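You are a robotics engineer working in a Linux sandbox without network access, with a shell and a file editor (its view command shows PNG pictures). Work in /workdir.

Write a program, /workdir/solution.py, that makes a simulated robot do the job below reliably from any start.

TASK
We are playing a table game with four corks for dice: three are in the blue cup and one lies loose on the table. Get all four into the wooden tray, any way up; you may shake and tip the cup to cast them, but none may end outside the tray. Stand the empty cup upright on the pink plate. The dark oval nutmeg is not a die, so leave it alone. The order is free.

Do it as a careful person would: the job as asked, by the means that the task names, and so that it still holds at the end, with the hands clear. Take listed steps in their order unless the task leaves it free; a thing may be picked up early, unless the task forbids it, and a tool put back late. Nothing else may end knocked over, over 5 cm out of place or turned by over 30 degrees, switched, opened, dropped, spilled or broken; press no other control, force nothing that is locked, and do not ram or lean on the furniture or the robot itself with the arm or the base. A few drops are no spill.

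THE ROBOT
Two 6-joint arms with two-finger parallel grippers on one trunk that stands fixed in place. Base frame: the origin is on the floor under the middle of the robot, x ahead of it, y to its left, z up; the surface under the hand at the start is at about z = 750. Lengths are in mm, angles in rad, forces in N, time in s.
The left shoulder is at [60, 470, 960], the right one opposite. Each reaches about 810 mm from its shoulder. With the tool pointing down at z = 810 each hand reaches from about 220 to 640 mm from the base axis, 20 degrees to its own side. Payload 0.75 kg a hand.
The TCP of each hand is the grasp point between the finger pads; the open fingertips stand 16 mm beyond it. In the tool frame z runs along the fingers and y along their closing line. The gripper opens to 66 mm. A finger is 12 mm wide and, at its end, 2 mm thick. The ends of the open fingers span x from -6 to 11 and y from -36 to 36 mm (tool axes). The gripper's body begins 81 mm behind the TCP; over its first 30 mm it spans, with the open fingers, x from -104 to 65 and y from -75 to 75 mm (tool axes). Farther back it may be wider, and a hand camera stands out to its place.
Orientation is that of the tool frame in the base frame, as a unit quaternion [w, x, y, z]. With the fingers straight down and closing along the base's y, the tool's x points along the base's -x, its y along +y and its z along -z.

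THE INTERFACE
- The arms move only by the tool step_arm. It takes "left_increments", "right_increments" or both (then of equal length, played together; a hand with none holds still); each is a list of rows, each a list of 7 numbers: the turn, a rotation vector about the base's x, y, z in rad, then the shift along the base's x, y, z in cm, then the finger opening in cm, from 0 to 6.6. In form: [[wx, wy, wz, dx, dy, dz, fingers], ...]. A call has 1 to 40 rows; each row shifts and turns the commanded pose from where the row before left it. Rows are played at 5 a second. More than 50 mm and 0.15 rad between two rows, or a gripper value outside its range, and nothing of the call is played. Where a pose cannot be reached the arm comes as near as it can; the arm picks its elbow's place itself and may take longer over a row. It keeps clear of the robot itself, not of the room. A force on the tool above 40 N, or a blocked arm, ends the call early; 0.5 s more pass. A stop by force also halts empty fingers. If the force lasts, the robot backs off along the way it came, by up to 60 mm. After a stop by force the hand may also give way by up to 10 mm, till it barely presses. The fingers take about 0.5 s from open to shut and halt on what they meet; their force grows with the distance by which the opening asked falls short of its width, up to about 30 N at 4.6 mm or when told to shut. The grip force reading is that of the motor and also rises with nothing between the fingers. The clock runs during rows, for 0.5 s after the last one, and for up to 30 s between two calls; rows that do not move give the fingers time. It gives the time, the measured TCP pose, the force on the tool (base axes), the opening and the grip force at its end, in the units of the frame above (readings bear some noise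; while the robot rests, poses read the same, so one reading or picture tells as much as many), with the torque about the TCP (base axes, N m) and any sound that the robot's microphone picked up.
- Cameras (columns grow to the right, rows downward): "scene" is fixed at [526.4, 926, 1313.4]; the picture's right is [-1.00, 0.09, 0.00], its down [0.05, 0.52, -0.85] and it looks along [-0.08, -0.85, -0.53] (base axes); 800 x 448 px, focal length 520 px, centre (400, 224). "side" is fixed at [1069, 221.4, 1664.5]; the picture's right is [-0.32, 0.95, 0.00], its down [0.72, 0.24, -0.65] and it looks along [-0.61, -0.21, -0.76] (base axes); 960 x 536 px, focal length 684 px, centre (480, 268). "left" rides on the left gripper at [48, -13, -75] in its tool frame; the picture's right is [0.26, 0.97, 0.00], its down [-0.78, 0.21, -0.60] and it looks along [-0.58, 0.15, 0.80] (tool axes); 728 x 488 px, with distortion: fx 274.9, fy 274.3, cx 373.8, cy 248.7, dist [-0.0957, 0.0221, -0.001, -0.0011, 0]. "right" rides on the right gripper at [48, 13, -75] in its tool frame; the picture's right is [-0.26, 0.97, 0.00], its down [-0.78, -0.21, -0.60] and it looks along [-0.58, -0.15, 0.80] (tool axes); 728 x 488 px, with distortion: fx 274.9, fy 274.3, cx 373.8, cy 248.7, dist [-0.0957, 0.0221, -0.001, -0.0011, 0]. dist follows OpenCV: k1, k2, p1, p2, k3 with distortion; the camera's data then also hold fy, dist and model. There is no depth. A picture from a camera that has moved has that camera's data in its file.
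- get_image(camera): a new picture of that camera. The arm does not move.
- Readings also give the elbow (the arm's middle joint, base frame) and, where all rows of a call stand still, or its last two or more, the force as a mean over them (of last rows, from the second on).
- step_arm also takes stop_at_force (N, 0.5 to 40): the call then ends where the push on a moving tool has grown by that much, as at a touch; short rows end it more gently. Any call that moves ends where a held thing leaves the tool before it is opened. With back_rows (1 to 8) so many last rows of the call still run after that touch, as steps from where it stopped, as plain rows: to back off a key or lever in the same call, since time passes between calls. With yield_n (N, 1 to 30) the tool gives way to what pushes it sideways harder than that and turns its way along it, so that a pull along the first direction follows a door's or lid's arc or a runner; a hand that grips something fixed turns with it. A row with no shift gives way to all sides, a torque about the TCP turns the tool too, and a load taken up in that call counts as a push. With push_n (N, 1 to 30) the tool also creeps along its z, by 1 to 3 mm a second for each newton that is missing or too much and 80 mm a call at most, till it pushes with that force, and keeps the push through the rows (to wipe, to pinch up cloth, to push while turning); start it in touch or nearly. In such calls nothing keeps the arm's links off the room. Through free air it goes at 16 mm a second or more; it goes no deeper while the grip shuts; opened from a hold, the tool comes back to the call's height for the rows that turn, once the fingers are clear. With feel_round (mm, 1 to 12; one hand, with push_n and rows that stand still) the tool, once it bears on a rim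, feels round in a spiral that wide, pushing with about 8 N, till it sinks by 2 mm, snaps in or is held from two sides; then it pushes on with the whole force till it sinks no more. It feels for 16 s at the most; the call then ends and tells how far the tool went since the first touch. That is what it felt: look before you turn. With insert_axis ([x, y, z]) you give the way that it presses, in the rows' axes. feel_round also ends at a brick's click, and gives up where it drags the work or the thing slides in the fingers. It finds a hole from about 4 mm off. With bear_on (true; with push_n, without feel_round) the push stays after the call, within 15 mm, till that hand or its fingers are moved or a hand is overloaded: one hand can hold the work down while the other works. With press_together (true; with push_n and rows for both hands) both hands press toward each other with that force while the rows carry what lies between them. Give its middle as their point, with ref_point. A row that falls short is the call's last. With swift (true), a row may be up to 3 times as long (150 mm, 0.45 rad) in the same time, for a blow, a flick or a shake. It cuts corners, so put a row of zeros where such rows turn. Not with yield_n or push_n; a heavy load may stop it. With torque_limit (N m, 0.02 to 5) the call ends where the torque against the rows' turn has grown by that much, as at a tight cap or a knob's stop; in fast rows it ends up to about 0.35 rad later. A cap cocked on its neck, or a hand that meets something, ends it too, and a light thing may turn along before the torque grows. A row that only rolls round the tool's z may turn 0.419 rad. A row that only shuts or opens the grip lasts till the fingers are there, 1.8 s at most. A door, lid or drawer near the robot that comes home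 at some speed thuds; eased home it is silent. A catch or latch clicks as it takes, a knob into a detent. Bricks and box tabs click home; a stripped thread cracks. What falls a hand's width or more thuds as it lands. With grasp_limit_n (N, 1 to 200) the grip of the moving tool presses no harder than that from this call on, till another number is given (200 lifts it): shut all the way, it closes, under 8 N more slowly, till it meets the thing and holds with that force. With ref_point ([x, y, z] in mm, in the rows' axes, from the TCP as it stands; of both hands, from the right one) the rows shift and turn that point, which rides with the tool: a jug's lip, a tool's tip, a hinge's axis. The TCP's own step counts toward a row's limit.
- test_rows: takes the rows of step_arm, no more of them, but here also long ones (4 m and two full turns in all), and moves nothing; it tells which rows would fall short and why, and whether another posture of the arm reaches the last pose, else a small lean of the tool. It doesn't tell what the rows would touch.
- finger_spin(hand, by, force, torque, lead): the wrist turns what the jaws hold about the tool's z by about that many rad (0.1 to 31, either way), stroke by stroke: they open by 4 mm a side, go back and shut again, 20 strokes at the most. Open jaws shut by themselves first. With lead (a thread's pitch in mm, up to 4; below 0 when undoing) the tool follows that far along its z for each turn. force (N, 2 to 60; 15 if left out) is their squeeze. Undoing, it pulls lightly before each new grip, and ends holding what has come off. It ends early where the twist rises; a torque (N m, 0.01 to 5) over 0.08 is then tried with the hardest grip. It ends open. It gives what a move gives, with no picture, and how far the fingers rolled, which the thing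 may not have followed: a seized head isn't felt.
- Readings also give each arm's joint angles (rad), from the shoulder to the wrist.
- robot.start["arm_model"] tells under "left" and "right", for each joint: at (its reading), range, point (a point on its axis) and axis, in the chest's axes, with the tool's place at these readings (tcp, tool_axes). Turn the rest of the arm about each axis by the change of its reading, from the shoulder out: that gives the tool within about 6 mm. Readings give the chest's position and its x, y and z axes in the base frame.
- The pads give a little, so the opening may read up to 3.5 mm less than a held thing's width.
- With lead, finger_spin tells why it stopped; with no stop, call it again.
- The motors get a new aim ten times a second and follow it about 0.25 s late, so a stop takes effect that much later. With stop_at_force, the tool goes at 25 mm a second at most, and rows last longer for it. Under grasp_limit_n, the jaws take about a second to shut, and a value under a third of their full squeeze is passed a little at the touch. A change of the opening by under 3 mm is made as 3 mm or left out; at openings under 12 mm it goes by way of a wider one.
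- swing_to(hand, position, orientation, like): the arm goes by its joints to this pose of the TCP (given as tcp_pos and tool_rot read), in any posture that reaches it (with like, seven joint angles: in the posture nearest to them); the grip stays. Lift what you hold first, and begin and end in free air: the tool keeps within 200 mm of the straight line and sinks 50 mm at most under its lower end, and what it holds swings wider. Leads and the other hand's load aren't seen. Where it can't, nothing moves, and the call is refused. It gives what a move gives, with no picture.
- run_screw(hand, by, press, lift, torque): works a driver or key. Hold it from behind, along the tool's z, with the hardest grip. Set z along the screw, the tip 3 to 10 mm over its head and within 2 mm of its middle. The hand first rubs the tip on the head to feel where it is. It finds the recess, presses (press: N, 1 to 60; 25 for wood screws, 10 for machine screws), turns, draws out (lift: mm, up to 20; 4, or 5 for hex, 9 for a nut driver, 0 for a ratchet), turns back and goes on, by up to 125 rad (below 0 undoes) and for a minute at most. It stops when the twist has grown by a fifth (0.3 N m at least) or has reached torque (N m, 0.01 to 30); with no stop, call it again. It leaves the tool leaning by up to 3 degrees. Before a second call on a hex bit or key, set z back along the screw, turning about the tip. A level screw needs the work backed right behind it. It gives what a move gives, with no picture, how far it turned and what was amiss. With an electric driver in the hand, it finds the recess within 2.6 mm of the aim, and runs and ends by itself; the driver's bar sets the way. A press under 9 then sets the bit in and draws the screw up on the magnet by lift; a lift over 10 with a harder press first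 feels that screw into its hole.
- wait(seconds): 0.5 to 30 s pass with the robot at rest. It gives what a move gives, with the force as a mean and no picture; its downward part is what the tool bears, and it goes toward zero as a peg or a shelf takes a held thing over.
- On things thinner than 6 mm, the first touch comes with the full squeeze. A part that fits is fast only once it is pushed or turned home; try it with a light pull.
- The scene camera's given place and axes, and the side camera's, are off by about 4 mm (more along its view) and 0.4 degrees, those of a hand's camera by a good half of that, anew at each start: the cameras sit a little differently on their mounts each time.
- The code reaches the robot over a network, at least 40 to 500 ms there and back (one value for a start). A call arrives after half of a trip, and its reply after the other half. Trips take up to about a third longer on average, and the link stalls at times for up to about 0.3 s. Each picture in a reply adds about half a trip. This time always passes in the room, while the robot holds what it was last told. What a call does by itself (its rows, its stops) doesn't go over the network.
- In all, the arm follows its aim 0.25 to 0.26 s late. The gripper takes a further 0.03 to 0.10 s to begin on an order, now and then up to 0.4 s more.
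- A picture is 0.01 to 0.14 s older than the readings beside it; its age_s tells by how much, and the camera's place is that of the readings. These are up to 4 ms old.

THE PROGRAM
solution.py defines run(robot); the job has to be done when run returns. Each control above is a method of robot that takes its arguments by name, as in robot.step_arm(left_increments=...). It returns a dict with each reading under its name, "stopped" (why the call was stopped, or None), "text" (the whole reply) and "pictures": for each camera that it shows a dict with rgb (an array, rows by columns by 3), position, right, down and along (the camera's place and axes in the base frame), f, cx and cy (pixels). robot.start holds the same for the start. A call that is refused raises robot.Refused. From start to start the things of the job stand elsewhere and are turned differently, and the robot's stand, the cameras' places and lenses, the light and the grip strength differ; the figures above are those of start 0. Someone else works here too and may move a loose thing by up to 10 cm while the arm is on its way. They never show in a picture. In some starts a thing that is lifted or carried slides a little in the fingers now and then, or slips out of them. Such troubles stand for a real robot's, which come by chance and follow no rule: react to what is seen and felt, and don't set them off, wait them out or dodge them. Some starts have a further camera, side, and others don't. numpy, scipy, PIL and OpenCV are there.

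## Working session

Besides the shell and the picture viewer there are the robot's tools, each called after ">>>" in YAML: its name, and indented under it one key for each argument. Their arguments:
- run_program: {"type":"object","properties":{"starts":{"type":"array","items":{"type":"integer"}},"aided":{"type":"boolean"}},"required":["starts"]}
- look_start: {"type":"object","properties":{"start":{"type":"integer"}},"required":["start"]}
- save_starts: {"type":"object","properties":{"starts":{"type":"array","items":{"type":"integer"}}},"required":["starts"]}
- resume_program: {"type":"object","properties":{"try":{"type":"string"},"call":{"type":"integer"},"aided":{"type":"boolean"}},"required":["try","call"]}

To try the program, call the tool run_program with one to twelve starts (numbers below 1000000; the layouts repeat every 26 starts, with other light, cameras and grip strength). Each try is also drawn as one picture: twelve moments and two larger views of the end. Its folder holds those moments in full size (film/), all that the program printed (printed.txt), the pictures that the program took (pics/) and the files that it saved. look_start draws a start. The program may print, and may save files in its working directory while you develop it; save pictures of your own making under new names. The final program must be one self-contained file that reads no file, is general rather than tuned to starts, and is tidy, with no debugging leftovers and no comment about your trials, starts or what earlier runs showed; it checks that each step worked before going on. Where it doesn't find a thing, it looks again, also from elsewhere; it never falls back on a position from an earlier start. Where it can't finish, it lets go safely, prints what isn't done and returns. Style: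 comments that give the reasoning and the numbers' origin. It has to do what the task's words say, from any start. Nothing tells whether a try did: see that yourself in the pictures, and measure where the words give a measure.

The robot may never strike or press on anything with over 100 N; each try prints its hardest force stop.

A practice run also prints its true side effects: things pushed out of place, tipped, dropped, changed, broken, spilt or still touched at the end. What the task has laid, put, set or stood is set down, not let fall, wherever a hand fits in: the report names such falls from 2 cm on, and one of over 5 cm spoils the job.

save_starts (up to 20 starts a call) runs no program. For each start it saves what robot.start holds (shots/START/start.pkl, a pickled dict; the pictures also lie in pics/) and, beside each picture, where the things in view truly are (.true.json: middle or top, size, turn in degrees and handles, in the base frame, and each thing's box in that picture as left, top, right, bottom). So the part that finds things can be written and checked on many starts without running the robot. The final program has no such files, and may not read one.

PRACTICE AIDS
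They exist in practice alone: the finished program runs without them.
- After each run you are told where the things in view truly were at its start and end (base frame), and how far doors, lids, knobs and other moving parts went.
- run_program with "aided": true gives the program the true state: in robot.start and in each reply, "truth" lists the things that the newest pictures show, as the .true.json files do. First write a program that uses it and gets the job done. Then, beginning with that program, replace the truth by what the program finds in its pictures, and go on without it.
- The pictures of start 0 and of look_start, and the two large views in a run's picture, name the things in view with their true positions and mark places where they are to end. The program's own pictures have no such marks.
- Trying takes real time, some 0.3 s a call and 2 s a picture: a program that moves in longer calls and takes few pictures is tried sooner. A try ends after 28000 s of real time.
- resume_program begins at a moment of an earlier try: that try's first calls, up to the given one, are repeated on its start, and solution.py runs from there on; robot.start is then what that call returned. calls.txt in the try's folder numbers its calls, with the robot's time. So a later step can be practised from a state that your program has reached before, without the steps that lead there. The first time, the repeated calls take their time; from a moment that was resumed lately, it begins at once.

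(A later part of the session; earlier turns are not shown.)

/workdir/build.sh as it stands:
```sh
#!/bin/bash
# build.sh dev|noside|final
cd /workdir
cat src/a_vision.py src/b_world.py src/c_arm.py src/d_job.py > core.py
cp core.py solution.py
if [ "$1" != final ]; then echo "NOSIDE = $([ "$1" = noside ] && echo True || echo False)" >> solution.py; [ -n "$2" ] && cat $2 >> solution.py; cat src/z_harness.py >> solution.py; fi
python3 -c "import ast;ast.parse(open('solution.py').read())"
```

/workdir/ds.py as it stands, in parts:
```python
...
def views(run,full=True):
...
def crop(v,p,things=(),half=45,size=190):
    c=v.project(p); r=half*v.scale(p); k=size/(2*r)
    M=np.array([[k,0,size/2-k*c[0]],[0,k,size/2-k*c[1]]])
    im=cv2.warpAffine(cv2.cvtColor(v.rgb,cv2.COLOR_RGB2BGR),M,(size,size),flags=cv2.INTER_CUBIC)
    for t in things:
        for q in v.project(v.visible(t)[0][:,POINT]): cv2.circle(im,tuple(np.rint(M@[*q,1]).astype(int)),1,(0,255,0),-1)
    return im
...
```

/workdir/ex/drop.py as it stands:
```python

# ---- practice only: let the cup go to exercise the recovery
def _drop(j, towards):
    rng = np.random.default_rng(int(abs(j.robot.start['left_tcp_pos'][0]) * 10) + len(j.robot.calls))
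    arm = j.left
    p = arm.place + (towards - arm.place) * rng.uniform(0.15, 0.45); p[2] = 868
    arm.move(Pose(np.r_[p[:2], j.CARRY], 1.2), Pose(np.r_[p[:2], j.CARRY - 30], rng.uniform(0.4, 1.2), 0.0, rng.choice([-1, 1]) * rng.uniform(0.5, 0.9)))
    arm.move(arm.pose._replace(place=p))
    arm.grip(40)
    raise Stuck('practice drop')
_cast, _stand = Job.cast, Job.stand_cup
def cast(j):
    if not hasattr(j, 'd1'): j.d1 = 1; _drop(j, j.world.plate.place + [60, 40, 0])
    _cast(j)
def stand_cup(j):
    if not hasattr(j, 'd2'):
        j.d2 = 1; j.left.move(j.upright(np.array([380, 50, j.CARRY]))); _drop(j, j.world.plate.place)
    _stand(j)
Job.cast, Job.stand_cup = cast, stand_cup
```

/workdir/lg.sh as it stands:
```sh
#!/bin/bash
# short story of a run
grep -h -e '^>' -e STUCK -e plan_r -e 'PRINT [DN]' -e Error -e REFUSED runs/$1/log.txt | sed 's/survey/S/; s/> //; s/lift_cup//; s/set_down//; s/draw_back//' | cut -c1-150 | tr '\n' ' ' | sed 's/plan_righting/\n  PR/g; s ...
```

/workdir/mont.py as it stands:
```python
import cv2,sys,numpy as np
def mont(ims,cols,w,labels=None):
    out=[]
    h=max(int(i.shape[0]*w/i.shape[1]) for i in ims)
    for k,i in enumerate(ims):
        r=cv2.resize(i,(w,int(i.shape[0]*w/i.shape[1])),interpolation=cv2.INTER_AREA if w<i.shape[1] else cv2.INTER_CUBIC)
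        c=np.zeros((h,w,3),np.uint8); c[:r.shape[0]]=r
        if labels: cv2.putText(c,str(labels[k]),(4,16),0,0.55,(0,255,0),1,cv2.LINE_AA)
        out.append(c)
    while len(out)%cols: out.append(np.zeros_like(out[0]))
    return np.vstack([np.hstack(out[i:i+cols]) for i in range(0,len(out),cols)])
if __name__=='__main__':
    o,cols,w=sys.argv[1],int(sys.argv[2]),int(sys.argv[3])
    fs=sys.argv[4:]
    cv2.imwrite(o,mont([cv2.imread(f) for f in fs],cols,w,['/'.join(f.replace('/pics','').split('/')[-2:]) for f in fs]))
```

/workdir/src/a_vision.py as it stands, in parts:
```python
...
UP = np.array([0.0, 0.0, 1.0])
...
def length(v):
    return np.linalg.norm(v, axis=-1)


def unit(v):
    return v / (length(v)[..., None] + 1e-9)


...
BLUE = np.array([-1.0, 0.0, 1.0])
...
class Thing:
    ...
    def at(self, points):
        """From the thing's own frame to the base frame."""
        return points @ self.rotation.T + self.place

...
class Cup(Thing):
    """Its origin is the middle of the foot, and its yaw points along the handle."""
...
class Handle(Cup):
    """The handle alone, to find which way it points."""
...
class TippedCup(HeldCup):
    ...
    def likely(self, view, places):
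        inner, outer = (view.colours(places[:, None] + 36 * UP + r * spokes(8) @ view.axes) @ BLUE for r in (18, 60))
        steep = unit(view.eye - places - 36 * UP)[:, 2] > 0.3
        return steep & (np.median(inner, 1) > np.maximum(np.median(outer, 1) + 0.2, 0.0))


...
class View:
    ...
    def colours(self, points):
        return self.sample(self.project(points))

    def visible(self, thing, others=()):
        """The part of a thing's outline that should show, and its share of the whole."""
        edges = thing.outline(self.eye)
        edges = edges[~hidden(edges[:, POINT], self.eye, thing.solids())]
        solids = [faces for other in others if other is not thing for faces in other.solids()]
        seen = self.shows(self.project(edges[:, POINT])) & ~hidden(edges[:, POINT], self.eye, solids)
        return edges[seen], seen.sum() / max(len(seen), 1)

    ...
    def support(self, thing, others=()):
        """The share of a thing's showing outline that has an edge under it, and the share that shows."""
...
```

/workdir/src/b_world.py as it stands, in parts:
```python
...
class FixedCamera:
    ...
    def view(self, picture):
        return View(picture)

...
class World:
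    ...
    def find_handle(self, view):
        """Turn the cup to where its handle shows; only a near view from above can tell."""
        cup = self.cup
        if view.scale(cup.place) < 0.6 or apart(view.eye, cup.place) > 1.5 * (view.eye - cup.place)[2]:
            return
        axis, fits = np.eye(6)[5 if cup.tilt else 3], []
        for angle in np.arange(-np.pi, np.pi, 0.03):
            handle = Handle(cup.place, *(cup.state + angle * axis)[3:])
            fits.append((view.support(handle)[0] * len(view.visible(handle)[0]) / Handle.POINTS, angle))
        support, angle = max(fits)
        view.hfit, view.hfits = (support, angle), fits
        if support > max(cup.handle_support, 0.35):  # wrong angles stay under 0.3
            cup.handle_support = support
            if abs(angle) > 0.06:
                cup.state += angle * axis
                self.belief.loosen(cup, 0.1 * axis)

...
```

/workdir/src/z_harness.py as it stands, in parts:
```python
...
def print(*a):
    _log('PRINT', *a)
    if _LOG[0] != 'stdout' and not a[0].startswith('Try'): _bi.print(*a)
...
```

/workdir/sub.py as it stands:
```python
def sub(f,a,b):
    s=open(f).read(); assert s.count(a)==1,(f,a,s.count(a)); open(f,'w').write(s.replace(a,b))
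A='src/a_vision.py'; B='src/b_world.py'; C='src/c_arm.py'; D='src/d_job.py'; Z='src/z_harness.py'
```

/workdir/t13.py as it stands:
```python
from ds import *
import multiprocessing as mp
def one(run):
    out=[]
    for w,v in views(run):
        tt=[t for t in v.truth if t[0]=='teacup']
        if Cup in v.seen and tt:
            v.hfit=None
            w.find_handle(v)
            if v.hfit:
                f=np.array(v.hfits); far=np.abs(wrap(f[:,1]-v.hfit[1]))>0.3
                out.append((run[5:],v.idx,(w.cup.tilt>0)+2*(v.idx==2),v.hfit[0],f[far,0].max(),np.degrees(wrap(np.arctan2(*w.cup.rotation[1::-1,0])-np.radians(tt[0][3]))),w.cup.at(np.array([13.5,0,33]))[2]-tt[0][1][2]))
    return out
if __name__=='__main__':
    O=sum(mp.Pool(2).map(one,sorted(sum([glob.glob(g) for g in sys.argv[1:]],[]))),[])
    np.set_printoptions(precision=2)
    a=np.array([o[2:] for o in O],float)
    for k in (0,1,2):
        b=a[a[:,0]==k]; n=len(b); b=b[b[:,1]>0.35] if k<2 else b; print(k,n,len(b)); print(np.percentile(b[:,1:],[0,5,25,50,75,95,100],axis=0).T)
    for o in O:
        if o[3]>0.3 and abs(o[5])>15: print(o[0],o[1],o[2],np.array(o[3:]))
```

```bash
cd /workdir && OMP_NUM_THREADS=1 timeout 550 python3 t13.py 'runs/01[2456]*'
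```

```text
0 262 164
[[   0.35    0.37    0.46    0.55    0.74    0.92    0.96]
 [   0.01    0.09    0.16    0.23    0.28    0.35    0.39]
 [-170.29 -142.78   -0.34    0.04    0.43    0.89  179.72]
 [  -5.93   -1.23   -0.62   -0.38   -0.03    0.3     0.47]]
1 358 188
[[  0.36   0.42   0.49   0.87   0.91   0.96   0.97]
 [  0.12   0.17   0.25   0.31   0.42   0.49   0.92]
 [-97.85  -1.99  -0.69  -0.01   0.45   2.8  168.83]
 [-13.84  -1.58  -0.39   0.01   0.49   4.03   7.96]]
2 32 32
[[ 0.45  0.49  0.54  0.58  0.67  0.83  0.86]
 [ 0.1   0.12  0.2   0.26  0.31  0.36  0.38]
 [-2.78 -2.09 -1.15 -0.5  -0.01  0.91  1.22]
 [-0.71 -0.62 -0.4  -0.24  0.03  0.19  0.28]]
012_start1 1 0 [   0.37    0.15 -163.55    0.3 ]
012_start10 1 0 [   0.38    0.23 -158.9     0.11]
012_start10 4 0 [   0.35    0.24 -146.13    0.14]
012_start12 1 0 [   0.41    0.19 -124.41    0.3 ]
012_start12 11 0 [   0.49    0.23 -122.51    0.45]
012_start14 1 0 [   0.31    0.14 -143.48    0.23]
012_start15 3 0 [   0.31    0.11 -140.91   -0.04]
012_start15 54 0 [  0.43   0.23 -23.28  -5.93]
012_start16 1 0 [   0.38    0.27 -138.27   -0.49]
012_start17 1 0 [   0.31    0.21 -133.2    -0.18]
012_start2 1 0 [   0.39    0.06 -143.58   -0.03]
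012_start2 11 0 [   0.36    0.12 -145.2    -0.49]
012_start6 1 0 [   0.3     0.08 -127.22   -0.1 ]
014_start23 1 0 [   0.41    0.19 -170.29    0.12]
014_start23 3 0 [  0.36   0.25 179.14   0.02]
014_start23 6 0 [   0.4     0.21 -169.07    0.  ]
014_start23 16 0 [   0.41    0.24 -167.93   -0.03]
014_start24 11 0 [   0.41    0.09 -154.12    0.17]
014_start26 1 0 [  0.39   0.18 179.72  -0.32]
014_start30 1 0 [   0.4     0.13 -149.21    0.25]
015_start1 29 1 [  0.44   0.28 -97.85   7.96]
015_start4 26 1 [  0.31   0.13 -95.64 -20.87]
016_start2 22 1 [  0.46   0.21 168.83   5.47]
016_start2 23 1 [  0.45   0.15 167.96   5.53]
016_start3 84 1 [  0.45   0.25 164.79 -13.84]
016_start3 85 1 [ 0.48  0.29 20.49 -6.92]
016_start4 21 1 [  0.34   0.33 106.61 -26.22]
016_start4 24 1 [  0.34   0.29 107.41 -26.19]
016_start4 39 1 [  0.35   0.2  112.89 -25.48]
```

```bash
cd /workdir && sed -i "s/if Cup in v.seen and tt:/if Cup in v.seen and tt and v.cam in ('left','right'):/; s/+2\*(v.idx==2)//; s/for k in (0,1,2)/for k in (0,1)/" t13.py && OMP_NUM_THREADS=1 timeout 550 python3 t13.py 'runs/01[2456]*'
```

```text
0 294 196
[[   0.35    0.37    0.47    0.55    0.7     0.89    0.96]
 [   0.01    0.09    0.16    0.23    0.29    0.36    0.39]
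 [-170.29 -127.87   -0.47   -0.02    0.41    0.9   179.72]
 [  -5.93   -1.17   -0.58   -0.32   -0.03    0.28    0.47]]
1 358 188
[[  0.36   0.42   0.49   0.87   0.91   0.96   0.97]
 [  0.12   0.17   0.25   0.31   0.42   0.49   0.92]
 [-97.85  -1.99  -0.69  -0.01   0.45   2.8  168.83]
 [-13.84  -1.58  -0.39   0.01   0.49   4.03   7.96]]
012_start1 1 False [   0.37    0.15 -163.55    0.3 ]
012_start10 1 False [   0.38    0.23 -158.9     0.11]
012_start10 4 False [   0.35    0.24 -146.13    0.14]
012_start12 1 False [   0.41    0.19 -124.41    0.3 ]
012_start12 11 False [   0.49    0.23 -122.51    0.45]
012_start14 1 False [   0.31    0.14 -143.48    0.23]
012_start15 3 False [   0.31    0.11 -140.91   -0.04]
012_start15 54 False [  0.43   0.23 -23.28  -5.93]
012_start16 1 False [   0.38    0.27 -138.27   -0.49]
012_start17 1 False [   0.31    0.21 -133.2    -0.18]
012_start2 1 False [   0.39    0.06 -143.58   -0.03]
012_start2 11 False [   0.36    0.12 -145.2    -0.49]
012_start6 1 False [   0.3     0.08 -127.22   -0.1 ]
014_start23 1 False [   0.41    0.19 -170.29    0.12]
014_start23 3 False [  0.36   0.25 179.14   0.02]
014_start23 6 False [   0.4     0.21 -169.07    0.  ]
014_start23 16 False [   0.41    0.24 -167.93   -0.03]
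014_start24 11 False [   0.41    0.09 -154.12    0.17]
014_start26 1 False [  0.39   0.18 179.72  -0.32]
014_start30 1 False [   0.4     0.13 -149.21    0.25]
015_start1 29 True [  0.44   0.28 -97.85   7.96]
015_start4 26 True [  0.31   0.13 -95.64 -20.87]
016_start2 22 True [  0.46   0.21 168.83   5.47]
016_start2 23 True [  0.45   0.15 167.96   5.53]
016_start3 84 True [  0.45   0.25 164.79 -13.84]
016_start3 85 True [ 0.48  0.29 20.49 -6.92]
016_start4 21 True [  0.34   0.33 106.61 -26.22]
016_start4 24 True [  0.34   0.29 107.41 -26.19]
016_start4 39 True [  0.35   0.2  112.89 -25.48]
```

```bash
cd /workdir && cat > t20.py <<'EOF'
from ds import *
ims=[];lab=[]
for spec in sys.argv[1:]:
    run,idx=spec.split(':')
    for w,v in views('runs/'+run):
        if v.idx==int(idx):
            v.hfit=None; w.find_handle(v); c=w.cup
            h=Handle(c.place,*c.state[3:])
            ims.append(crop(v,c.middle,[h],85,280)); lab.append(spec[4:]+' %.2f %s'%(v.hfit[0],v.cam))
cv2.imwrite('v/m.jpg',mont(ims,4,280,lab))
EOF
OMP_NUM_THREADS=1 python3 t20.py 012_start12:1 012_start12:11 014_start23:1 014_start23:6 014_start24:11 014_start26:1 012_start15:54 012_start12:2 016_start2:22 016_start3:84 016_start3:85 015_start1:29
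```

```text
(no output)
```

View /workdir/v/m.jpg

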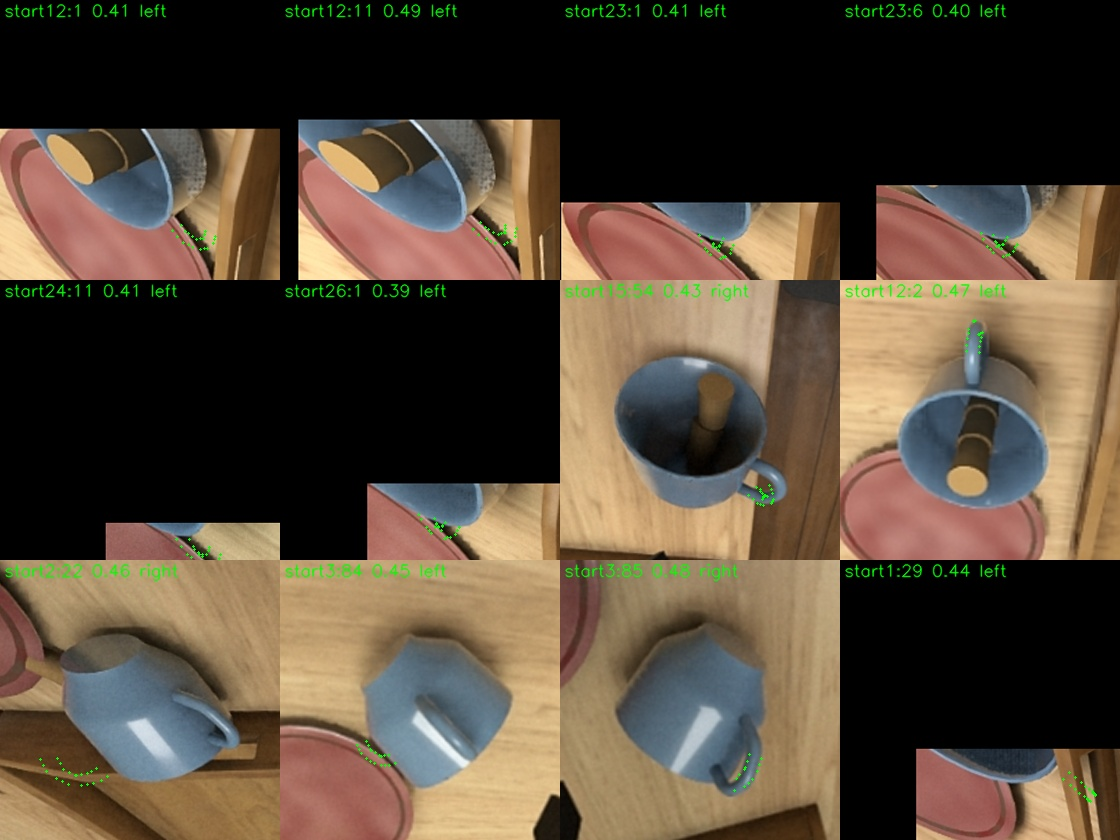

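```bash
cd /workdir && python3 - <<'EOF'
from sub import *
sub(B,"""        axis, fits = np.eye(6)[5 if cup.tilt else 3], []
        for angle in np.arange(-np.pi, np.pi, 0.03):
            handle = Handle(cup.place, *(cup.state + angle * axis)[3:])
            fits.append((view.support(handle)[0] * len(view.visible(handle)[0]) / Handle.POINTS, angle))
""","""        axis, fits = np.eye(6)[5 if cup.tilt else 3], [(0.0, 0.0)]
        for angle in np.arange(-np.pi, np.pi, 0.03):
            handle = Handle(cup.place, *(cup.state + angle * axis)[3:])
            # The edges of the plate and the tray can fit as well, but there is no blue between them.
            if np.median(view.colours(handle.at(Cup.HANDLE[None, 2:])) @ BLUE) > 0:
                fits.append((view.support(handle)[0] * len(view.visible(handle)[0]) / Handle.POINTS, angle))
""")
EOF
./build.sh noside ex/drop.py; OMP_NUM_THREADS=1 timeout 550 python3 t13.py 'runs/01[2456]*'
```

```text
multiprocessing.pool.RemoteTraceback: 
"""
Traceback (most recent call last):
  File "/workdir/t13.py", line 12, in one
    out.append((run[5:],v.idx,(w.cup.tilt>0),v.hfit[0],f[far,0].max(),np.degrees(wrap(np.arctan2(*w.cup.rotation[1::-1,0])-np.radians(tt[0][3]))),w.cup.at(np.array([13.5,0,33]))[2]-tt[0][1][2]))
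                                                       ~~~~~~~~~~~~^^
ValueError: zero-size array to reduction operation maximum which has no identity
"""

The above exception was the direct cause of the following exception:

Traceback (most recent call last):
  File "/workdir/t13.py", line 15, in <module>
    O=sum(mp.Pool(2).map(one,sorted(sum([glob.glob(g) for g in sys.argv[1:]],[]))),[])
          ~~~~~~~~~~~~~~^^^^^^^^^^^^^^^^^^^^^^^^^^^^^^^^^^^^^^^^^^^^^^^^^^^^^^^^^^
ValueError: zero-size array to reduction operation maximum which has no identity
```

```bash
cd /workdir && sed -i 's/f\[far,0\].max()/f[far,0].max(initial=0)/' t13.py && cat >> t13.py <<'EOF'
    print('first left views', np.sort([o[3] for o in O if o[1]==2]))
EOF
OMP_NUM_THREADS=1 timeout 550 python3 t13.py 'runs/01[2456]*'
```

```text
0 294 165
[[  0.35   0.38   0.47   0.55   0.7    0.85   0.96]
 [  0.     0.     0.     0.1    0.15   0.26   0.32]
 [-23.28  -1.14  -0.41   0.04   0.4    0.91 179.14]
 [ -5.93  -1.22  -0.57  -0.32  -0.04   0.28   0.47]]
1 358 183
[[ 0.36  0.42  0.53  0.87  0.91  0.96  0.97]
 [ 0.    0.    0.    0.21  0.33  0.47  0.92]
 [-2.98 -1.97 -0.69 -0.04  0.43  1.64 20.49]
 [-6.92 -1.54 -0.38  0.    0.47  3.11  4.53]]
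012_start15 3 False [   0.31    0.   -140.91   -0.04]
012_start15 54 False [  0.43   0.   -23.28  -5.93]
014_start23 3 False [  0.36   0.   179.14   0.02]
015_start4 26 True [  0.31   0.13 -95.64 -20.87]
016_start3 85 True [ 0.48  0.19 20.49 -6.92]
016_start4 21 True [  0.34   0.33 106.61 -26.22]
016_start4 24 True [  0.34   0.29 107.41 -26.19]
016_start4 39 True [  0.35   0.   112.89 -25.48]
first left views [0.1  0.12 0.15 0.15 0.45 0.47 0.51 0.51 0.52 0.52 0.53 0.54 0.54 0.55 0.58 0.58 0.58 0.58 0.59 0.62 0.63 0.64 0.65 0.67 0.67 0.68 0.73 0.76 0.83 0.83 0.83 0.86]
```

```bash
cd /workdir && python3 - <<'EOF'
from sub import *
sub(B,"if support > max(cup.handle_support, 0.35):  # wrong angles stay under 0.3","if support > max(cup.handle_support, 0.4):  # a handle that shows gives 0.45 to 0.95, a wrong angle under 0.37")
EOF
./build.sh noside ex/drop.py
```

```text
(no output)
```

>>> run_program:
  starts: [2,3,5,6]
  aided: true

```text
start 2: the program ran to its end; ended at 499 s after 241 calls; force stops 0; side effects: none; picture: runs/017_start2/film.png
truly, at the start (base frame, mm): cork middle [334.0, -4.0, 764.0], turned -31.0 degrees; serving tray top [733.0, 235.0, 759.0], turned -137.0 degrees; cork middle [474.0, 35.0, 824.0], turned 45.0 degrees; cork middle [474.0, 35.0, 796.0], turned 45.0 degrees; teacup middle [464.0, 45.0, 783.0], turned 135.0 degrees; side plate middle [578.0, -98.0, 758.0], turned -137.0 degrees; nutmeg middle [462.0, -317.0, 758.0], turned 45.0 degrees
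truly, at the end (base frame, mm): cork middle [587.0, 213.0, 773.0], turned 1.0 degrees; serving tray top [739.0, 242.0, 759.0], turned -138.0 degrees; cork middle [624.0, 180.0, 769.0], turned -144.0 degrees; cork middle [740.0, 259.0, 773.0], turned 3.0 degrees; cork middle [696.0, 220.0, 769.0], turned 158.0 degrees; teacup middle [569.0, -86.0, 790.0], turned 133.0 degrees; side plate middle [578.0, -98.0, 758.0], turned -137.0 degrees; nutmeg middle [462.0, -317.0, 758.0], turned 45.0 degrees
Done.

start 3: the program ran to its end; ended at 369 s after 231 calls; force stops 0; side effects: none; picture: runs/017_start3/film.png
truly, at the start (base frame, mm): cork middle [303.0, -76.0, 764.0], turned -56.0 degrees; serving tray top [730.0, 250.0, 759.0], turned 57.0 degrees; cork middle [474.0, 35.0, 824.0], turned 45.0 degrees; cork middle [474.0, 35.0, 796.0], turned 45.0 degrees; cork middle [474.0, 35.0, 768.0], turned 45.0 degrees; teacup middle [464.0, 45.0, 783.0], turned 135.0 degrees; side plate middle [467.0, -165.0, 758.0], turned 41.0 degrees; nutmeg middle [462.0, -317.0, 758.0], turned 45.0 degrees
truly, at the end (base frame, mm): cork middle [594.0, 177.0, 773.0], turned -19.0 degrees; serving tray top [730.0, 250.0, 759.0], turned 57.0 degrees; cork middle [625.0, 162.0, 773.0], turned -56.0 degrees; cork middle [634.0, 336.0, 769.0], turned 101.0 degrees; cork middle [731.0, 204.0, 769.0], turned -169.0 degrees; teacup middle [458.0, -154.0, 790.0], turned 123.0 degrees; side plate middle [467.0, -166.0, 758.0], turned 41.0 degrees; nutmeg middle [462.0, -317.0, 758.0], turned 45.0 degrees
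Done.

start 5: the program ran to its end; ended at 376 s after 208 calls; force stops 0; side effects: none; picture: runs/017_start5/film.png
truly, at the start (base frame, mm): cork middle [300.0, -85.0, 764.0], turned -150.0 degrees; serving tray top [701.0, 289.0, 759.0], turned -139.0 degrees; cork middle [403.0, 35.0, 824.0], turned 45.0 degrees; cork middle [403.0, 35.0, 796.0], turned 45.0 degrees; cork middle [403.0, 35.0, 768.0], turned 45.0 degrees; teacup middle [394.0, 45.0, 783.0], turned 135.0 degrees; side plate middle [455.0, -149.0, 758.0], turned -45.0 degrees; nutmeg middle [391.0, -317.0, 758.0], turned 45.0 degrees
truly, at the end (base frame, mm): cork middle [567.0, 243.0, 773.0], turned -108.0 degrees; serving tray top [701.0, 289.0, 759.0], turned -139.0 degrees; cork middle [611.0, 198.0, 773.0], turned 34.0 degrees; cork middle [732.0, 273.0, 769.0], turned 72.0 degrees; cork middle [695.0, 280.0, 773.0], turned -128.0 degrees; teacup middle [471.0, -138.0, 790.0], turned 35.0 degrees; side plate middle [460.0, -145.0, 758.0], turned -41.0 degrees; nutmeg middle [391.0, -317.0, 758.0], turned 45.0 degrees
Done.

start 6: the program ran to its end; ended at 277 s after 152 calls; force stops 0; side effects: hatch cup tipped; hatch cup was dropped, not set down; picture: runs/017_start6/film.png
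truly, at the start (base frame, mm): cork middle [312.0, -115.0, 764.0], turned 158.0 degrees; serving tray top [739.0, 248.0, 759.0], turned -130.0 degrees; cork middle [474.0, 35.0, 824.0], turned 45.0 degrees; cork middle [474.0, 35.0, 796.0], turned 45.0 degrees; cork middle [474.0, 35.0, 768.0], turned 45.0 degrees; teacup middle [464.0, 45.0, 783.0], turned 135.0 degrees; side plate middle [537.0, -85.0, 758.0], turned 45.0 degrees; nutmeg middle [462.0, -317.0, 758.0], turned 45.0 degrees; wooden tray middle [739.0, 248.0, 781.0], turned -130.0 degrees
truly, at the end (base frame, mm): cork middle [590.0, 189.0, 773.0], turned -164.0 degrees; serving tray top [739.0, 248.0, 759.0], turned -130.0 degrees; cork middle [562.0, 76.0, 761.0], turned -44.0 degrees; cork middle [536.0, 61.0, 763.0], turned -47.0 degrees; teacup middle [513.0, 55.0, 781.0], turned 132.0 degrees; side plate middle [538.0, -85.0, 758.0], turned 46.0 degrees; nutmeg middle [462.0, -317.0, 758.0], turned 45.0 degrees
Not done: only 1 of the 4 corks are seen in the tray; the cup is not seen to be empty; the cup is not seen upright on the plate
```

```bash
cd /workdir && for s in 2 3 5 6; do echo == $s; ./lg.sh 017_start$s | cut -c1-420; done; cat t18.py; OMP_NUM_THREADS=1 python3 t18.py 017_start6
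```

```text
== 2
      1 S pick_cork lay_cork S pick_cup cast < STUCK cast practice drop S 
      1  PR 1.0s left grip [-29. 29. 59.] [-0.2 -0.4 -0.9] [ 0.8 -0.9 -1.7] shift_cup pick_cup S pick_cup cast stand_cup < STUCK stand_cup practice drop S 
      1  PR 1.0s left grip [ 0. 40. 59.] [-0.7 -0.1 -0.7] [ 0.8 -0.7 -1.4] shift_cup pick_cup S pick_cup stand_cup S pick_cork lay_cork S PRINT Done. 

== 3
      1 S pick_cork lay_cork S pick_cup cast < STUCK cast practice drop S pick_cork lay_cork S pick_cork lay_cork S 
      1  PR 1.1s right grip [ -0. -40. 59.] [-0. 0.2 -1. ] [ 1. 0.7 -0.3] shift_cup pick_cup S pick_cup cast stand_cup < STUCK stand_cup practice drop S 
      1  PR 1.4s right grip [-29. -29. 59.] [ 0.1 0.1 -1. ] [ 0.9 -0.6 -1.1] shift_cup pick_cup S 
      1  PR 1.7s right grip [15. 37. 59.] [-0.1 -0.2 -1. ] [ 0.2 -0.7 -1.6] shift_cup pick_cup S PRINT Done. 

== 5
      1 S pick_cork lay_cork S pick_cup cast < STUCK cast practice drop S 
     34  PR 0.9s None 
      1  PR 1.0s right grip [-29. 29. 59.] [-0.4 -0.6 -0.7] [ 0.5 1.3 -1.1] shift_cup pick_cup S pick_cork lay_cork S pick_cup cast stand_cup < STUCK stand_cup practice drop S 
      1  PR 1.2s left grip [-37. 15. 59.] [-0.2 -0.7 -0.7] [ 0.6 -0.2 -1.6] shift_cup pick_cup S PRINT Done. 

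== 6
      1 S pick_cork lay_cork S pick_cup cast < STUCK cast practice drop S 
      1  PR 0.8s None 
      1  PR 0.2s right grip [-1. 4. -5.] [ 0.3 -0.7 0.6] [ 0.8 -0.1 -3.1] shift_cup pick_cup < STUCK pick_cup the cup is not where it was seen < STUCK shift_cup the cup is not where it was seen S 
      1  PR 0.9s None 
      1  PR 0.2s right grip [-2. 4. -5.] [ 0.3 -0.7 0.6] [ 0.8 -0.1 -3.1] shift_cup pick_cup < STUCK pick_cup the cup is not where it was seen < STUCK shift_cup the cup is not where it was seen S 
      1  PR 0.8s None 
      1  PR 0.2s right grip [-1. 4. -5.] [ 0.3 -0.7 0.6] [ 0.7 -0.1 -3.1] shift_cup pick_cup < STUCK pick_cup the cup is not where it was seen < STUCK shift_cup the cup is not where it was seen S 
      1  PR 0.8s None 
      1  PR 0.2s right grip [-2. 4. -5.] [ 0.3 -0.7 0.6] [ 0.8 -0.1 -3.1] shift_cup pick_cup < STUCK pick_cup the cup is not where it was seen < STUCK shift_cup the cup is not where it was seen S 
      1  PR 0.8s None 
      1  PR 0.2s right grip [-2. 4. -5.] [ 0.3 -0.7 0.6] [ 0.8 -0.1 -3.1] shift_cup pick_cup < STUCK pick_cup the cup is not where it was seen < STUCK shift_cup the cup is not where it was seen S 
      1  PR 0.8s None 
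      1  PR 0.2s right grip [-1. 4. -5.] [ 0.3 -0.7 0.6] [ 0.7 -0.1 -3.1] shift_cup pick_cup < STUCK pick_cup the cup is not where it was seen < STUCK shift_cup the cup is not where it was seen PRINT Not done: only 1 of the 4 corks are seen in the tray; the cup is not seen to be empty; the cup is not seen upright on the plate 

# crops round the cup in the last survey of a run
from ds import *
ims=[];lab=[]
for r in sys.argv[1:]:
    V=list(views(glob.glob('runs/'+r)[0],False)); k=max(v.idx for w,v in V if v.cam=='scene')
    for w,v in V:
        for t in v.truth:
            if t[0]=='teacup': p=t[1]
        if v.idx in (k,k+2,k+3,k+5,k+6,k+18):
            ims.append(crop(v,p,[w.cup] if w.cup else [],half=110,size=200)); lab.append(v.idx)
cv2.imwrite('v/m.jpg',mont(ims,6,200,lab))
```

View /workdir/v/m.jpg

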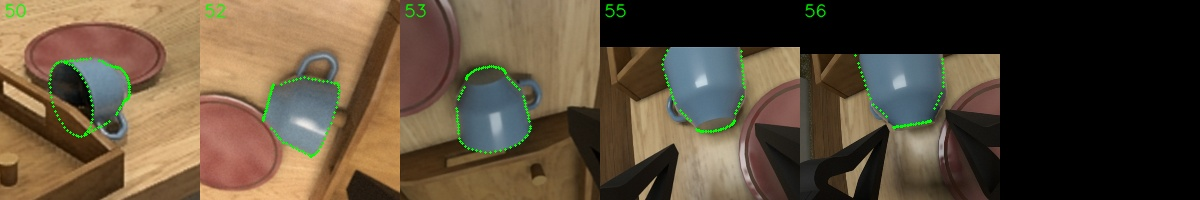

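```bash
cd /workdir && grep -n -A14 'look54' runs/017_start6/log.txt | cut -c1-260; cat t10.py; OMP_NUM_THREADS=1 python3 t10.py 017_start6:55 017_start6:57
```

```text
254:    look54 right 0.2s Tray[737.1 248.4 749.3]50[0 0] s0.83/0.14 Plate[535.8 -83.7 749.4]360[0 0] s0.93/0.65 TippedCup[494.6  22.8 783.8]45[85 70] s0.70/1.00 H0.94
255-  145 step_ r t261.8 [461   9 826] q [  51   41   85  -21    9 -160] F [ -9 -13   5] gap 66.0  
256-    look55 right 2.0s Tray[737.1 248.  749.3]50[0 0] s0.75/0.07 Plate[535.6 -83.8 749.5]360[0 0] s0.99/0.54 TippedCup[494.6  22.6 783.7]45[85 70] s0.53/0.83 H0.94
257-  147 step_ r t266.0 [483  29 790] q [  51   50   75  -17   11 -164] F [-12 -16   5] gap 66.0  
258-  148 step_ r t267.1 [484  29 791] q [  51   50   75  -17   11 -164] F [-4 -4 -3] gap 66.0  
259-  149 step_ r t268.2 [484  29 792] q [  51   50   74  -17   11 -164] F [ 7 10 -8] gap 66.0  
260-    settled [ 0.1  0.  -1.4] at [490.6  18.6 787.7] [0.75, -0.06, -3.14]
261-    look56 right 2.5s Tray[737.  247.9 749.3]50[0 0] s0.77/0.04 Plate[535.5 -83.7 749.5]360[0 0] s0.97/0.40 TippedCup[496.   28.9 778.6]42[ 77 179] s0.68/0.76 
262-< STUCK pick_cup the cup is not where it was seen
263-< STUCK shift_cup the cup is not where it was seen
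264-PRINT Trying again: the cup is not where it was seen
265-> draw_back
266-  151 step_ r t273.9 [458  -1 988] q [  51   26   79   -7   31 -175] F [ 1  0 -9] gap 66.0  
267-  152 swing r t276.9 [ 341 -474 1075] q [  1 -15 103  -3  92  -1] F [14  2  5] gap 66.0  
268-PRINT Not done: only 1 of the 4 corks are seen in the tray; the cup is not seen to be empty; the cup is not seen upright on the plate
from ds import *
ims=[]
for a in sys.argv[1:]:
    r,i=a.split(':')
    for w,v in views(glob.glob('runs/'+r)[0],False):
        if v.idx==int(i):
            im=cv2.cvtColor(v.rgb,cv2.COLOR_RGB2BGR).copy()
            c,_=cv2.findContours(v.free.astype(np.uint8),cv2.RETR_LIST,cv2.CHAIN_APPROX_SIMPLE); cv2.drawContours(im,c,-1,(0,0,255),1)
            for t in v.truth:
                if t[0]=='cork': cv2.circle(im,tuple(v.project(t[1]).astype(int)),22,(0,255,0),1)
            ims.append(im)
cv2.imwrite('v/m.jpg',mont(ims,2,640))
```

View /workdir/v/m.jpg

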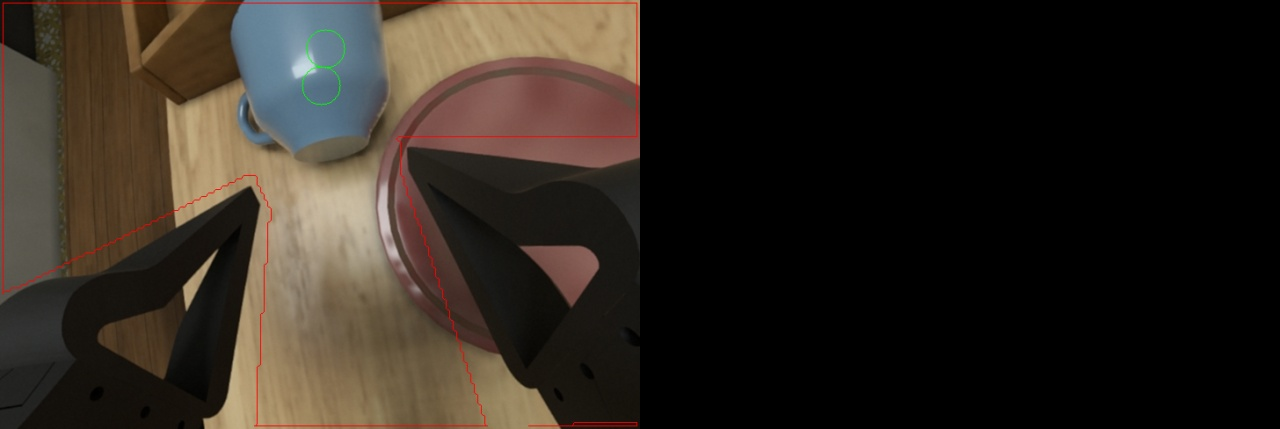

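```bash
cd /workdir && python3 - <<'EOF'
from sub import *
sub(A,"""        steep = unit(view.eye - places - 36 * UP)[:, 2] > 0.3
        return steep & (np.median(inner, 1) > np.maximum(np.median(outer, 1) + 0.2, 0.0))
""","""        sight = view.eye - places - 36 * UP
        whole = (unit(sight)[:, 2] > 0.3) & (length(sight) > 170)  # from nearer, too little shows to tell how it lies
        return whole & (np.median(inner, 1) > np.maximum(np.median(outer, 1) + 0.2, 0.0))
""")
EOF
./build.sh noside ex/drop.py; grep -n -e 'look' -e TRUE runs/017_start5/log.txt | sed -n 28,48p | cut -c1-230; cat t14.py
```

```text
75:      TRUE cork 396 32 910 1 38; cork 396 32 938 1 38; cork 397 32 882 1 38; teac 388 42 897 1 128;
77:    look17 left 0.1s Tray[703.  290.8 750.4]41[0 0] s0.96/0.34 Plate[ 459.  -146.9  749.5]0[0 0] s0.96/0.52 
80:      TRUE cork 434 -16 815 74 78; cork 461 -19 823 74 78; cork 486 -20 834 74 73; teac 431 -13 839 48 144;
82:      TRUE cork 434 -17 788 74 78; cork 460 -20 796 74 78; cork 486 -21 807 74 73; teac 431 -13 812 48 144;
84:      TRUE cork 441 -20 764 88 76; cork 471 -27 772 62 79; cork 515 -17 764 180 13; teac 439 -11 795 60 132;
90:    look18 scene 0.5s Tray[702.6 290.5 750.5]41[0 0] s0.80/1.00 Plate[ 458.8 -147.   749.5]0[0 0] s0.94/0.71 TippedCup[426.6 -41.5 780.8]41[ 73 179] s0.84/1.00 
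93:    look19 left 0.1s Tray[702.5 290.6 750.4]41[0 0] s0.85/0.65 Plate?[ 458.7 -147.   749.6]0[0 0] s0.00/0.00 TippedCup?[426.5 -41.4 780.8]41[ 73 179] s0.00/0.00 
96:    look20 left 0.6s Tray[702.9 290.5 750.4]41[0 0] s0.99/0.33 Plate[ 459.  -148.3  749.5]0[0 0] s0.91/0.65 TippedCup[417.1 -11.1 769.9]351[  61 -179] s0.90/1.00 
101:    look21 right 0.4s Tray[702.2 289.7 750.3]41[0 0] s0.80/0.95 Plate[ 457.3 -147.3  749.7]360[0 0] s0.84/0.77 TippedCup[415.5 -11.3 769.8]352[ 62 179] s0.77/1.00 
106:    look22 right 0.7s Tray[702.4 290.3 750.3]41[0 0] s0.73/0.69 Plate?[ 457.8 -147.4  749.7]360[0 0] s0.00/0.00 TippedCup[415.7 -10.8 769.4]352[ 62 158] s0.86/0.28 H0.62
111:    look23 right 0.6s Tray[702.2 290.1 750.3]41[0 0] s0.66/0.52 Plate[ 457.4 -147.   749.7]360[0 0] s0.90/0.17 TippedCup[415.8 -10.9 769.1]351[ 61 158] s0.89/1.00 H0.62
116:    look24 right 0.5s Tray[701.9 289.7 750.3]40[0 0] s0.73/0.55 Plate[ 456.3 -147.5  749.8]360[0 0] s0.89/1.00 TippedCup[415.2 -10.6 769.1]352[ 60 158] s0.47/0.41 H0.62
121:    look25 right 0.7s Tray[701.8 290.  750.3]41[0 0] s0.76/0.61 Plate[ 456.4 -147.5  749.9]360[0 0] s0.85/0.48 TippedCup[415.8 -10.7 769.2]352[ 60 158] s0.47/0.64 H0.62
126:    look26 right 0.1s Tray[701.  288.1 750.2]40[0 0] s0.91/0.20 Plate?[ 454.5 -147.6  749.8]360[0 0] s0.00/0.00 TippedCup?[414.3 -10.9 769.1]351[ 60 158] s0.00/0.00 H0.65
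131:    look27 right 0.1s Tray[701.  288.1 750.2]40[0 0] s0.97/0.08 Plate?[ 454.5 -147.7  749.8]360[0 0] s0.00/0.00 TippedCup?[414.2 -10.9 769.2]351[ 60 158] s0.00/0.00 H0.65
136:    look28 right 0.1s Tray?[700.8 288.1 750.2]40[0 0] s0.00/0.00 Plate[ 453.5 -147.6  750. ]360[0 0] s0.92/0.60 TippedCup[414.3 -12.1 768.7]353[ 59 158] s0.73/0.66 H0.65
141:    look29 right 0.1s Tray?[700.8 288.1 750.1]40[0 0] s0.00/0.00 Plate[ 453.5 -147.7  750. ]360[0 0] s0.80/0.67 TippedCup?[414.3 -12.1 768.7]353[ 59 158] s0.00/0.00 H0.65
147:    look30 left 0.1s Tray[699.8 288.2 750.1]40[0 0] s0.96/0.45 Plate?[ 453.3 -147.8  750. ]360[0 0] s0.00/0.00 TippedCup?[414.  -12.2 768.7]353[ 59 158] s0.00/0.00 H0.65
152:    look31 left 0.1s Tray[700.  288.1 750.1]40[0 0] s0.76/0.50 Plate?[ 453.2 -147.8  750. ]360[0 0] s0.00/0.00 TippedCup?[413.9 -12.2 768.7]353[ 59 158] s0.00/0.00 H0.65
157:    look32 left 0.1s Tray[699.6 288.  750.1]40[0 0] s0.76/0.55 Plate?[ 453.3 -147.7  750. ]360[0 0] s0.00/0.00 TippedCup[414.4 -12.  768.6]353[ 59 158] s0.42/0.20 H0.65
162:    look33 left 0.1s Tray[699.6 287.9 750.1]40[0 0] s0.89/0.63 Plate?[ 453.4 -147.8  750. ]360[0 0] s0.00/0.00 TippedCup?[414.5 -12.1 768.6]353[ 59 158] s0.00/0.00 H0.65
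from core import *
import pickle,time,sys,multiprocessing as mp
np.set_printoptions(precision=2,suppress=True,linewidth=170)
st=pickle.load(open('runs/012_start15/rec.pkl','rb'))[0]
class R: start=st
def mk():
    j=Job(R); w=j.world
    w.learn(Tray((660,209,750),np.radians(45))); w.learn(Plate((428,-163,750)))
    j.on_table=[*w.tray.at(Tray.FEET),np.array([330,-20,750.]),w.plate.place,np.array([403,35,750.])]
    j.seen={Cup,Plate,Tray}
    return j
def one(a):
    p,tilt,yaw=a
    j=mk(); c=TippedCup.resting(np.radians(yaw),tilt); c.state[:3]+=[*p,j.world.ground(np.array([*p,0.]))]; c.state[5]=[1.2,3.1,-2][yaw//30%3]; j.world.learn(c)
    t=time.time(); r=j.next_step(4.0); t=time.time()-t; r=r and r.args
    return '%s%s/%.0f'%(r[0].name[0],'W' if r[1].heights else 'F',t) if r else '--/%.0f'%t
if __name__=='__main__':
    j=mk(); print(length(np.diff([*j.left.pivots[[1,2,4]],j.left.tool[0]],axis=0)))
    P=mp.Pool(2)
    print('yaw',list(range(0,360,30)))
    for p in ((420,-20),(560,-80),(620,150),(730,170)):
        for tilt in (1.04,1.41):
            print(p,tilt,*P.map(one,[(p,tilt,y) for y in range(0,360,30)]),flush=True)
```

>>> run_program:
  starts: [6,7,8,9]
  aided: true

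```text
start 6: the program ran to its end; ended at 332 s after 194 calls; force stops 0; side effects: none; picture: runs/018_start6/film.png
truly, at the start (base frame, mm): cork middle [312.0, -115.0, 764.0], turned 158.0 degrees; serving tray top [739.0, 248.0, 759.0], turned -130.0 degrees; cork middle [474.0, 35.0, 824.0], turned 45.0 degrees; cork middle [474.0, 35.0, 796.0], turned 45.0 degrees; cork middle [474.0, 35.0, 768.0], turned 45.0 degrees; teacup middle [464.0, 45.0, 783.0], turned 135.0 degrees; side plate middle [537.0, -85.0, 758.0], turned 45.0 degrees; nutmeg middle [462.0, -317.0, 758.0], turned 45.0 degrees; wooden tray middle [739.0, 248.0, 781.0], turned -130.0 degrees
truly, at the end (base frame, mm): cork middle [588.0, 189.0, 773.0], turned -164.0 degrees; serving tray top [739.0, 248.0, 759.0], turned -130.0 degrees; cork middle [633.0, 174.0, 773.0], turned 18.0 degrees; cork middle [716.0, 227.0, 773.0], turned 39.0 degrees; cork middle [720.0, 200.0, 769.0], turned 175.0 degrees; teacup middle [524.0, -84.0, 790.0], turned 176.0 degrees; side plate middle [537.0, -85.0, 758.0], turned 45.0 degrees; nutmeg middle [462.0, -317.0, 758.0], turned 45.0 degrees
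Done.

start 7: the program ran to its end; ended at 380 s after 200 calls; force stops 0; side effects: none; picture: runs/018_start7/film.png
truly, at the start (base frame, mm): cork middle [247.0, -73.0, 764.0], turned 100.0 degrees; serving tray top [692.0, 185.0, 759.0], turned 59.0 degrees; cork middle [403.0, -35.0, 824.0], turned 45.0 degrees; cork middle [403.0, -35.0, 796.0], turned 45.0 degrees; cork middle [403.0, -35.0, 768.0], turned 45.0 degrees; teacup middle [394.0, -26.0, 783.0], turned 135.0 degrees; side plate middle [459.0, -186.0, 758.0], turned 129.0 degrees; nutmeg middle [391.0, -388.0, 758.0], turned 45.0 degrees
truly, at the end (base frame, mm): cork middle [542.0, 94.0, 773.0], turned 168.0 degrees; serving tray top [692.0, 185.0, 759.0], turned 59.0 degrees; cork middle [589.0, 150.0, 769.0], turned 62.0 degrees; cork middle [674.0, 204.0, 769.0], turned 33.0 degrees; cork middle [671.0, 144.0, 769.0], turned -171.0 degrees; teacup middle [459.0, -155.0, 790.0], turned 161.0 degrees; side plate middle [459.0, -187.0, 758.0], turned 128.0 degrees; nutmeg middle [391.0, -388.0, 758.0], turned 45.0 degrees
Done.

start 8: the program ran to its end; ended at 657 s after 384 calls; force stops 0; side effects: none; picture: runs/018_start8/film.png
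truly, at the start (base frame, mm): cork middle [288.0, -33.0, 764.0], turned 36.0 degrees; serving tray top [698.0, 193.0, 759.0], turned -147.0 degrees; cork middle [438.0, 0.0, 824.0], turned 45.0 degrees; cork middle [438.0, 0.0, 796.0], turned 45.0 degrees; cork middle [438.0, 0.0, 768.0], turned 45.0 degrees; teacup middle [429.0, 9.0, 783.0], turned 135.0 degrees; side plate middle [509.0, -175.0, 758.0], turned -44.0 degrees; nutmeg middle [427.0, -352.0, 758.0], turned 45.0 degrees; wooden tray middle [698.0, 193.0, 781.0], turned -147.0 degrees
truly, at the end (base frame, mm): cork middle [549.0, 195.0, 773.0], turned 102.0 degrees; serving tray top [698.0, 193.0, 759.0], turned -147.0 degrees; cork middle [556.0, -39.0, 760.0], turned 160.0 degrees; cork middle [670.0, 191.0, 773.0], turned 103.0 degrees; cork middle [687.0, 176.0, 773.0], turned 69.0 degrees; teacup middle [498.0, -159.0, 790.0], turned 161.0 degrees; side plate middle [509.0, -175.0, 758.0], turned -44.0 degrees; nutmeg middle [427.0, -352.0, 758.0], turned 45.0 degrees
Done.

start 9: the program ran to its end; ended at 786 s after 391 calls; force stops 1, the hardest at 40 N; side effects: none; picture: runs/018_start9/film.png
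truly, at the start (base frame, mm): cork middle [288.0, -9.0, 764.0], turned -35.0 degrees; serving tray top [658.0, 205.0, 759.0], turned 45.0 degrees; cork middle [403.0, 35.0, 824.0], turned 45.0 degrees; cork middle [403.0, 35.0, 796.0], turned 45.0 degrees; cork middle [403.0, 35.0, 768.0], turned 45.0 degrees; teacup middle [394.0, 45.0, 783.0], turned 135.0 degrees; side plate middle [444.0, -132.0, 758.0], turned -139.0 degrees; nutmeg middle [391.0, -317.0, 758.0], turned 45.0 degrees
truly, at the end (base frame, mm): cork middle [523.0, 143.0, 773.0], turned -3.0 degrees; serving tray top [670.0, 194.0, 759.0], turned 48.0 degrees; cork middle [494.0, 28.0, 764.0], turned 129.0 degrees; cork middle [606.0, 230.0, 769.0], turned -9.0 degrees; cork middle [671.0, 150.0, 773.0], turned 11.0 degrees; teacup middle [437.0, -118.0, 790.0], turned 123.0 degrees; side plate middle [444.0, -131.0, 758.0], turned -138.0 degrees; nutmeg middle [391.0, -317.0, 758.0], turned 45.0 degrees
Not done: only 3 of the 4 corks are seen in the tray; a cork lies outside the tray; the cup is not seen upright on the plate
```

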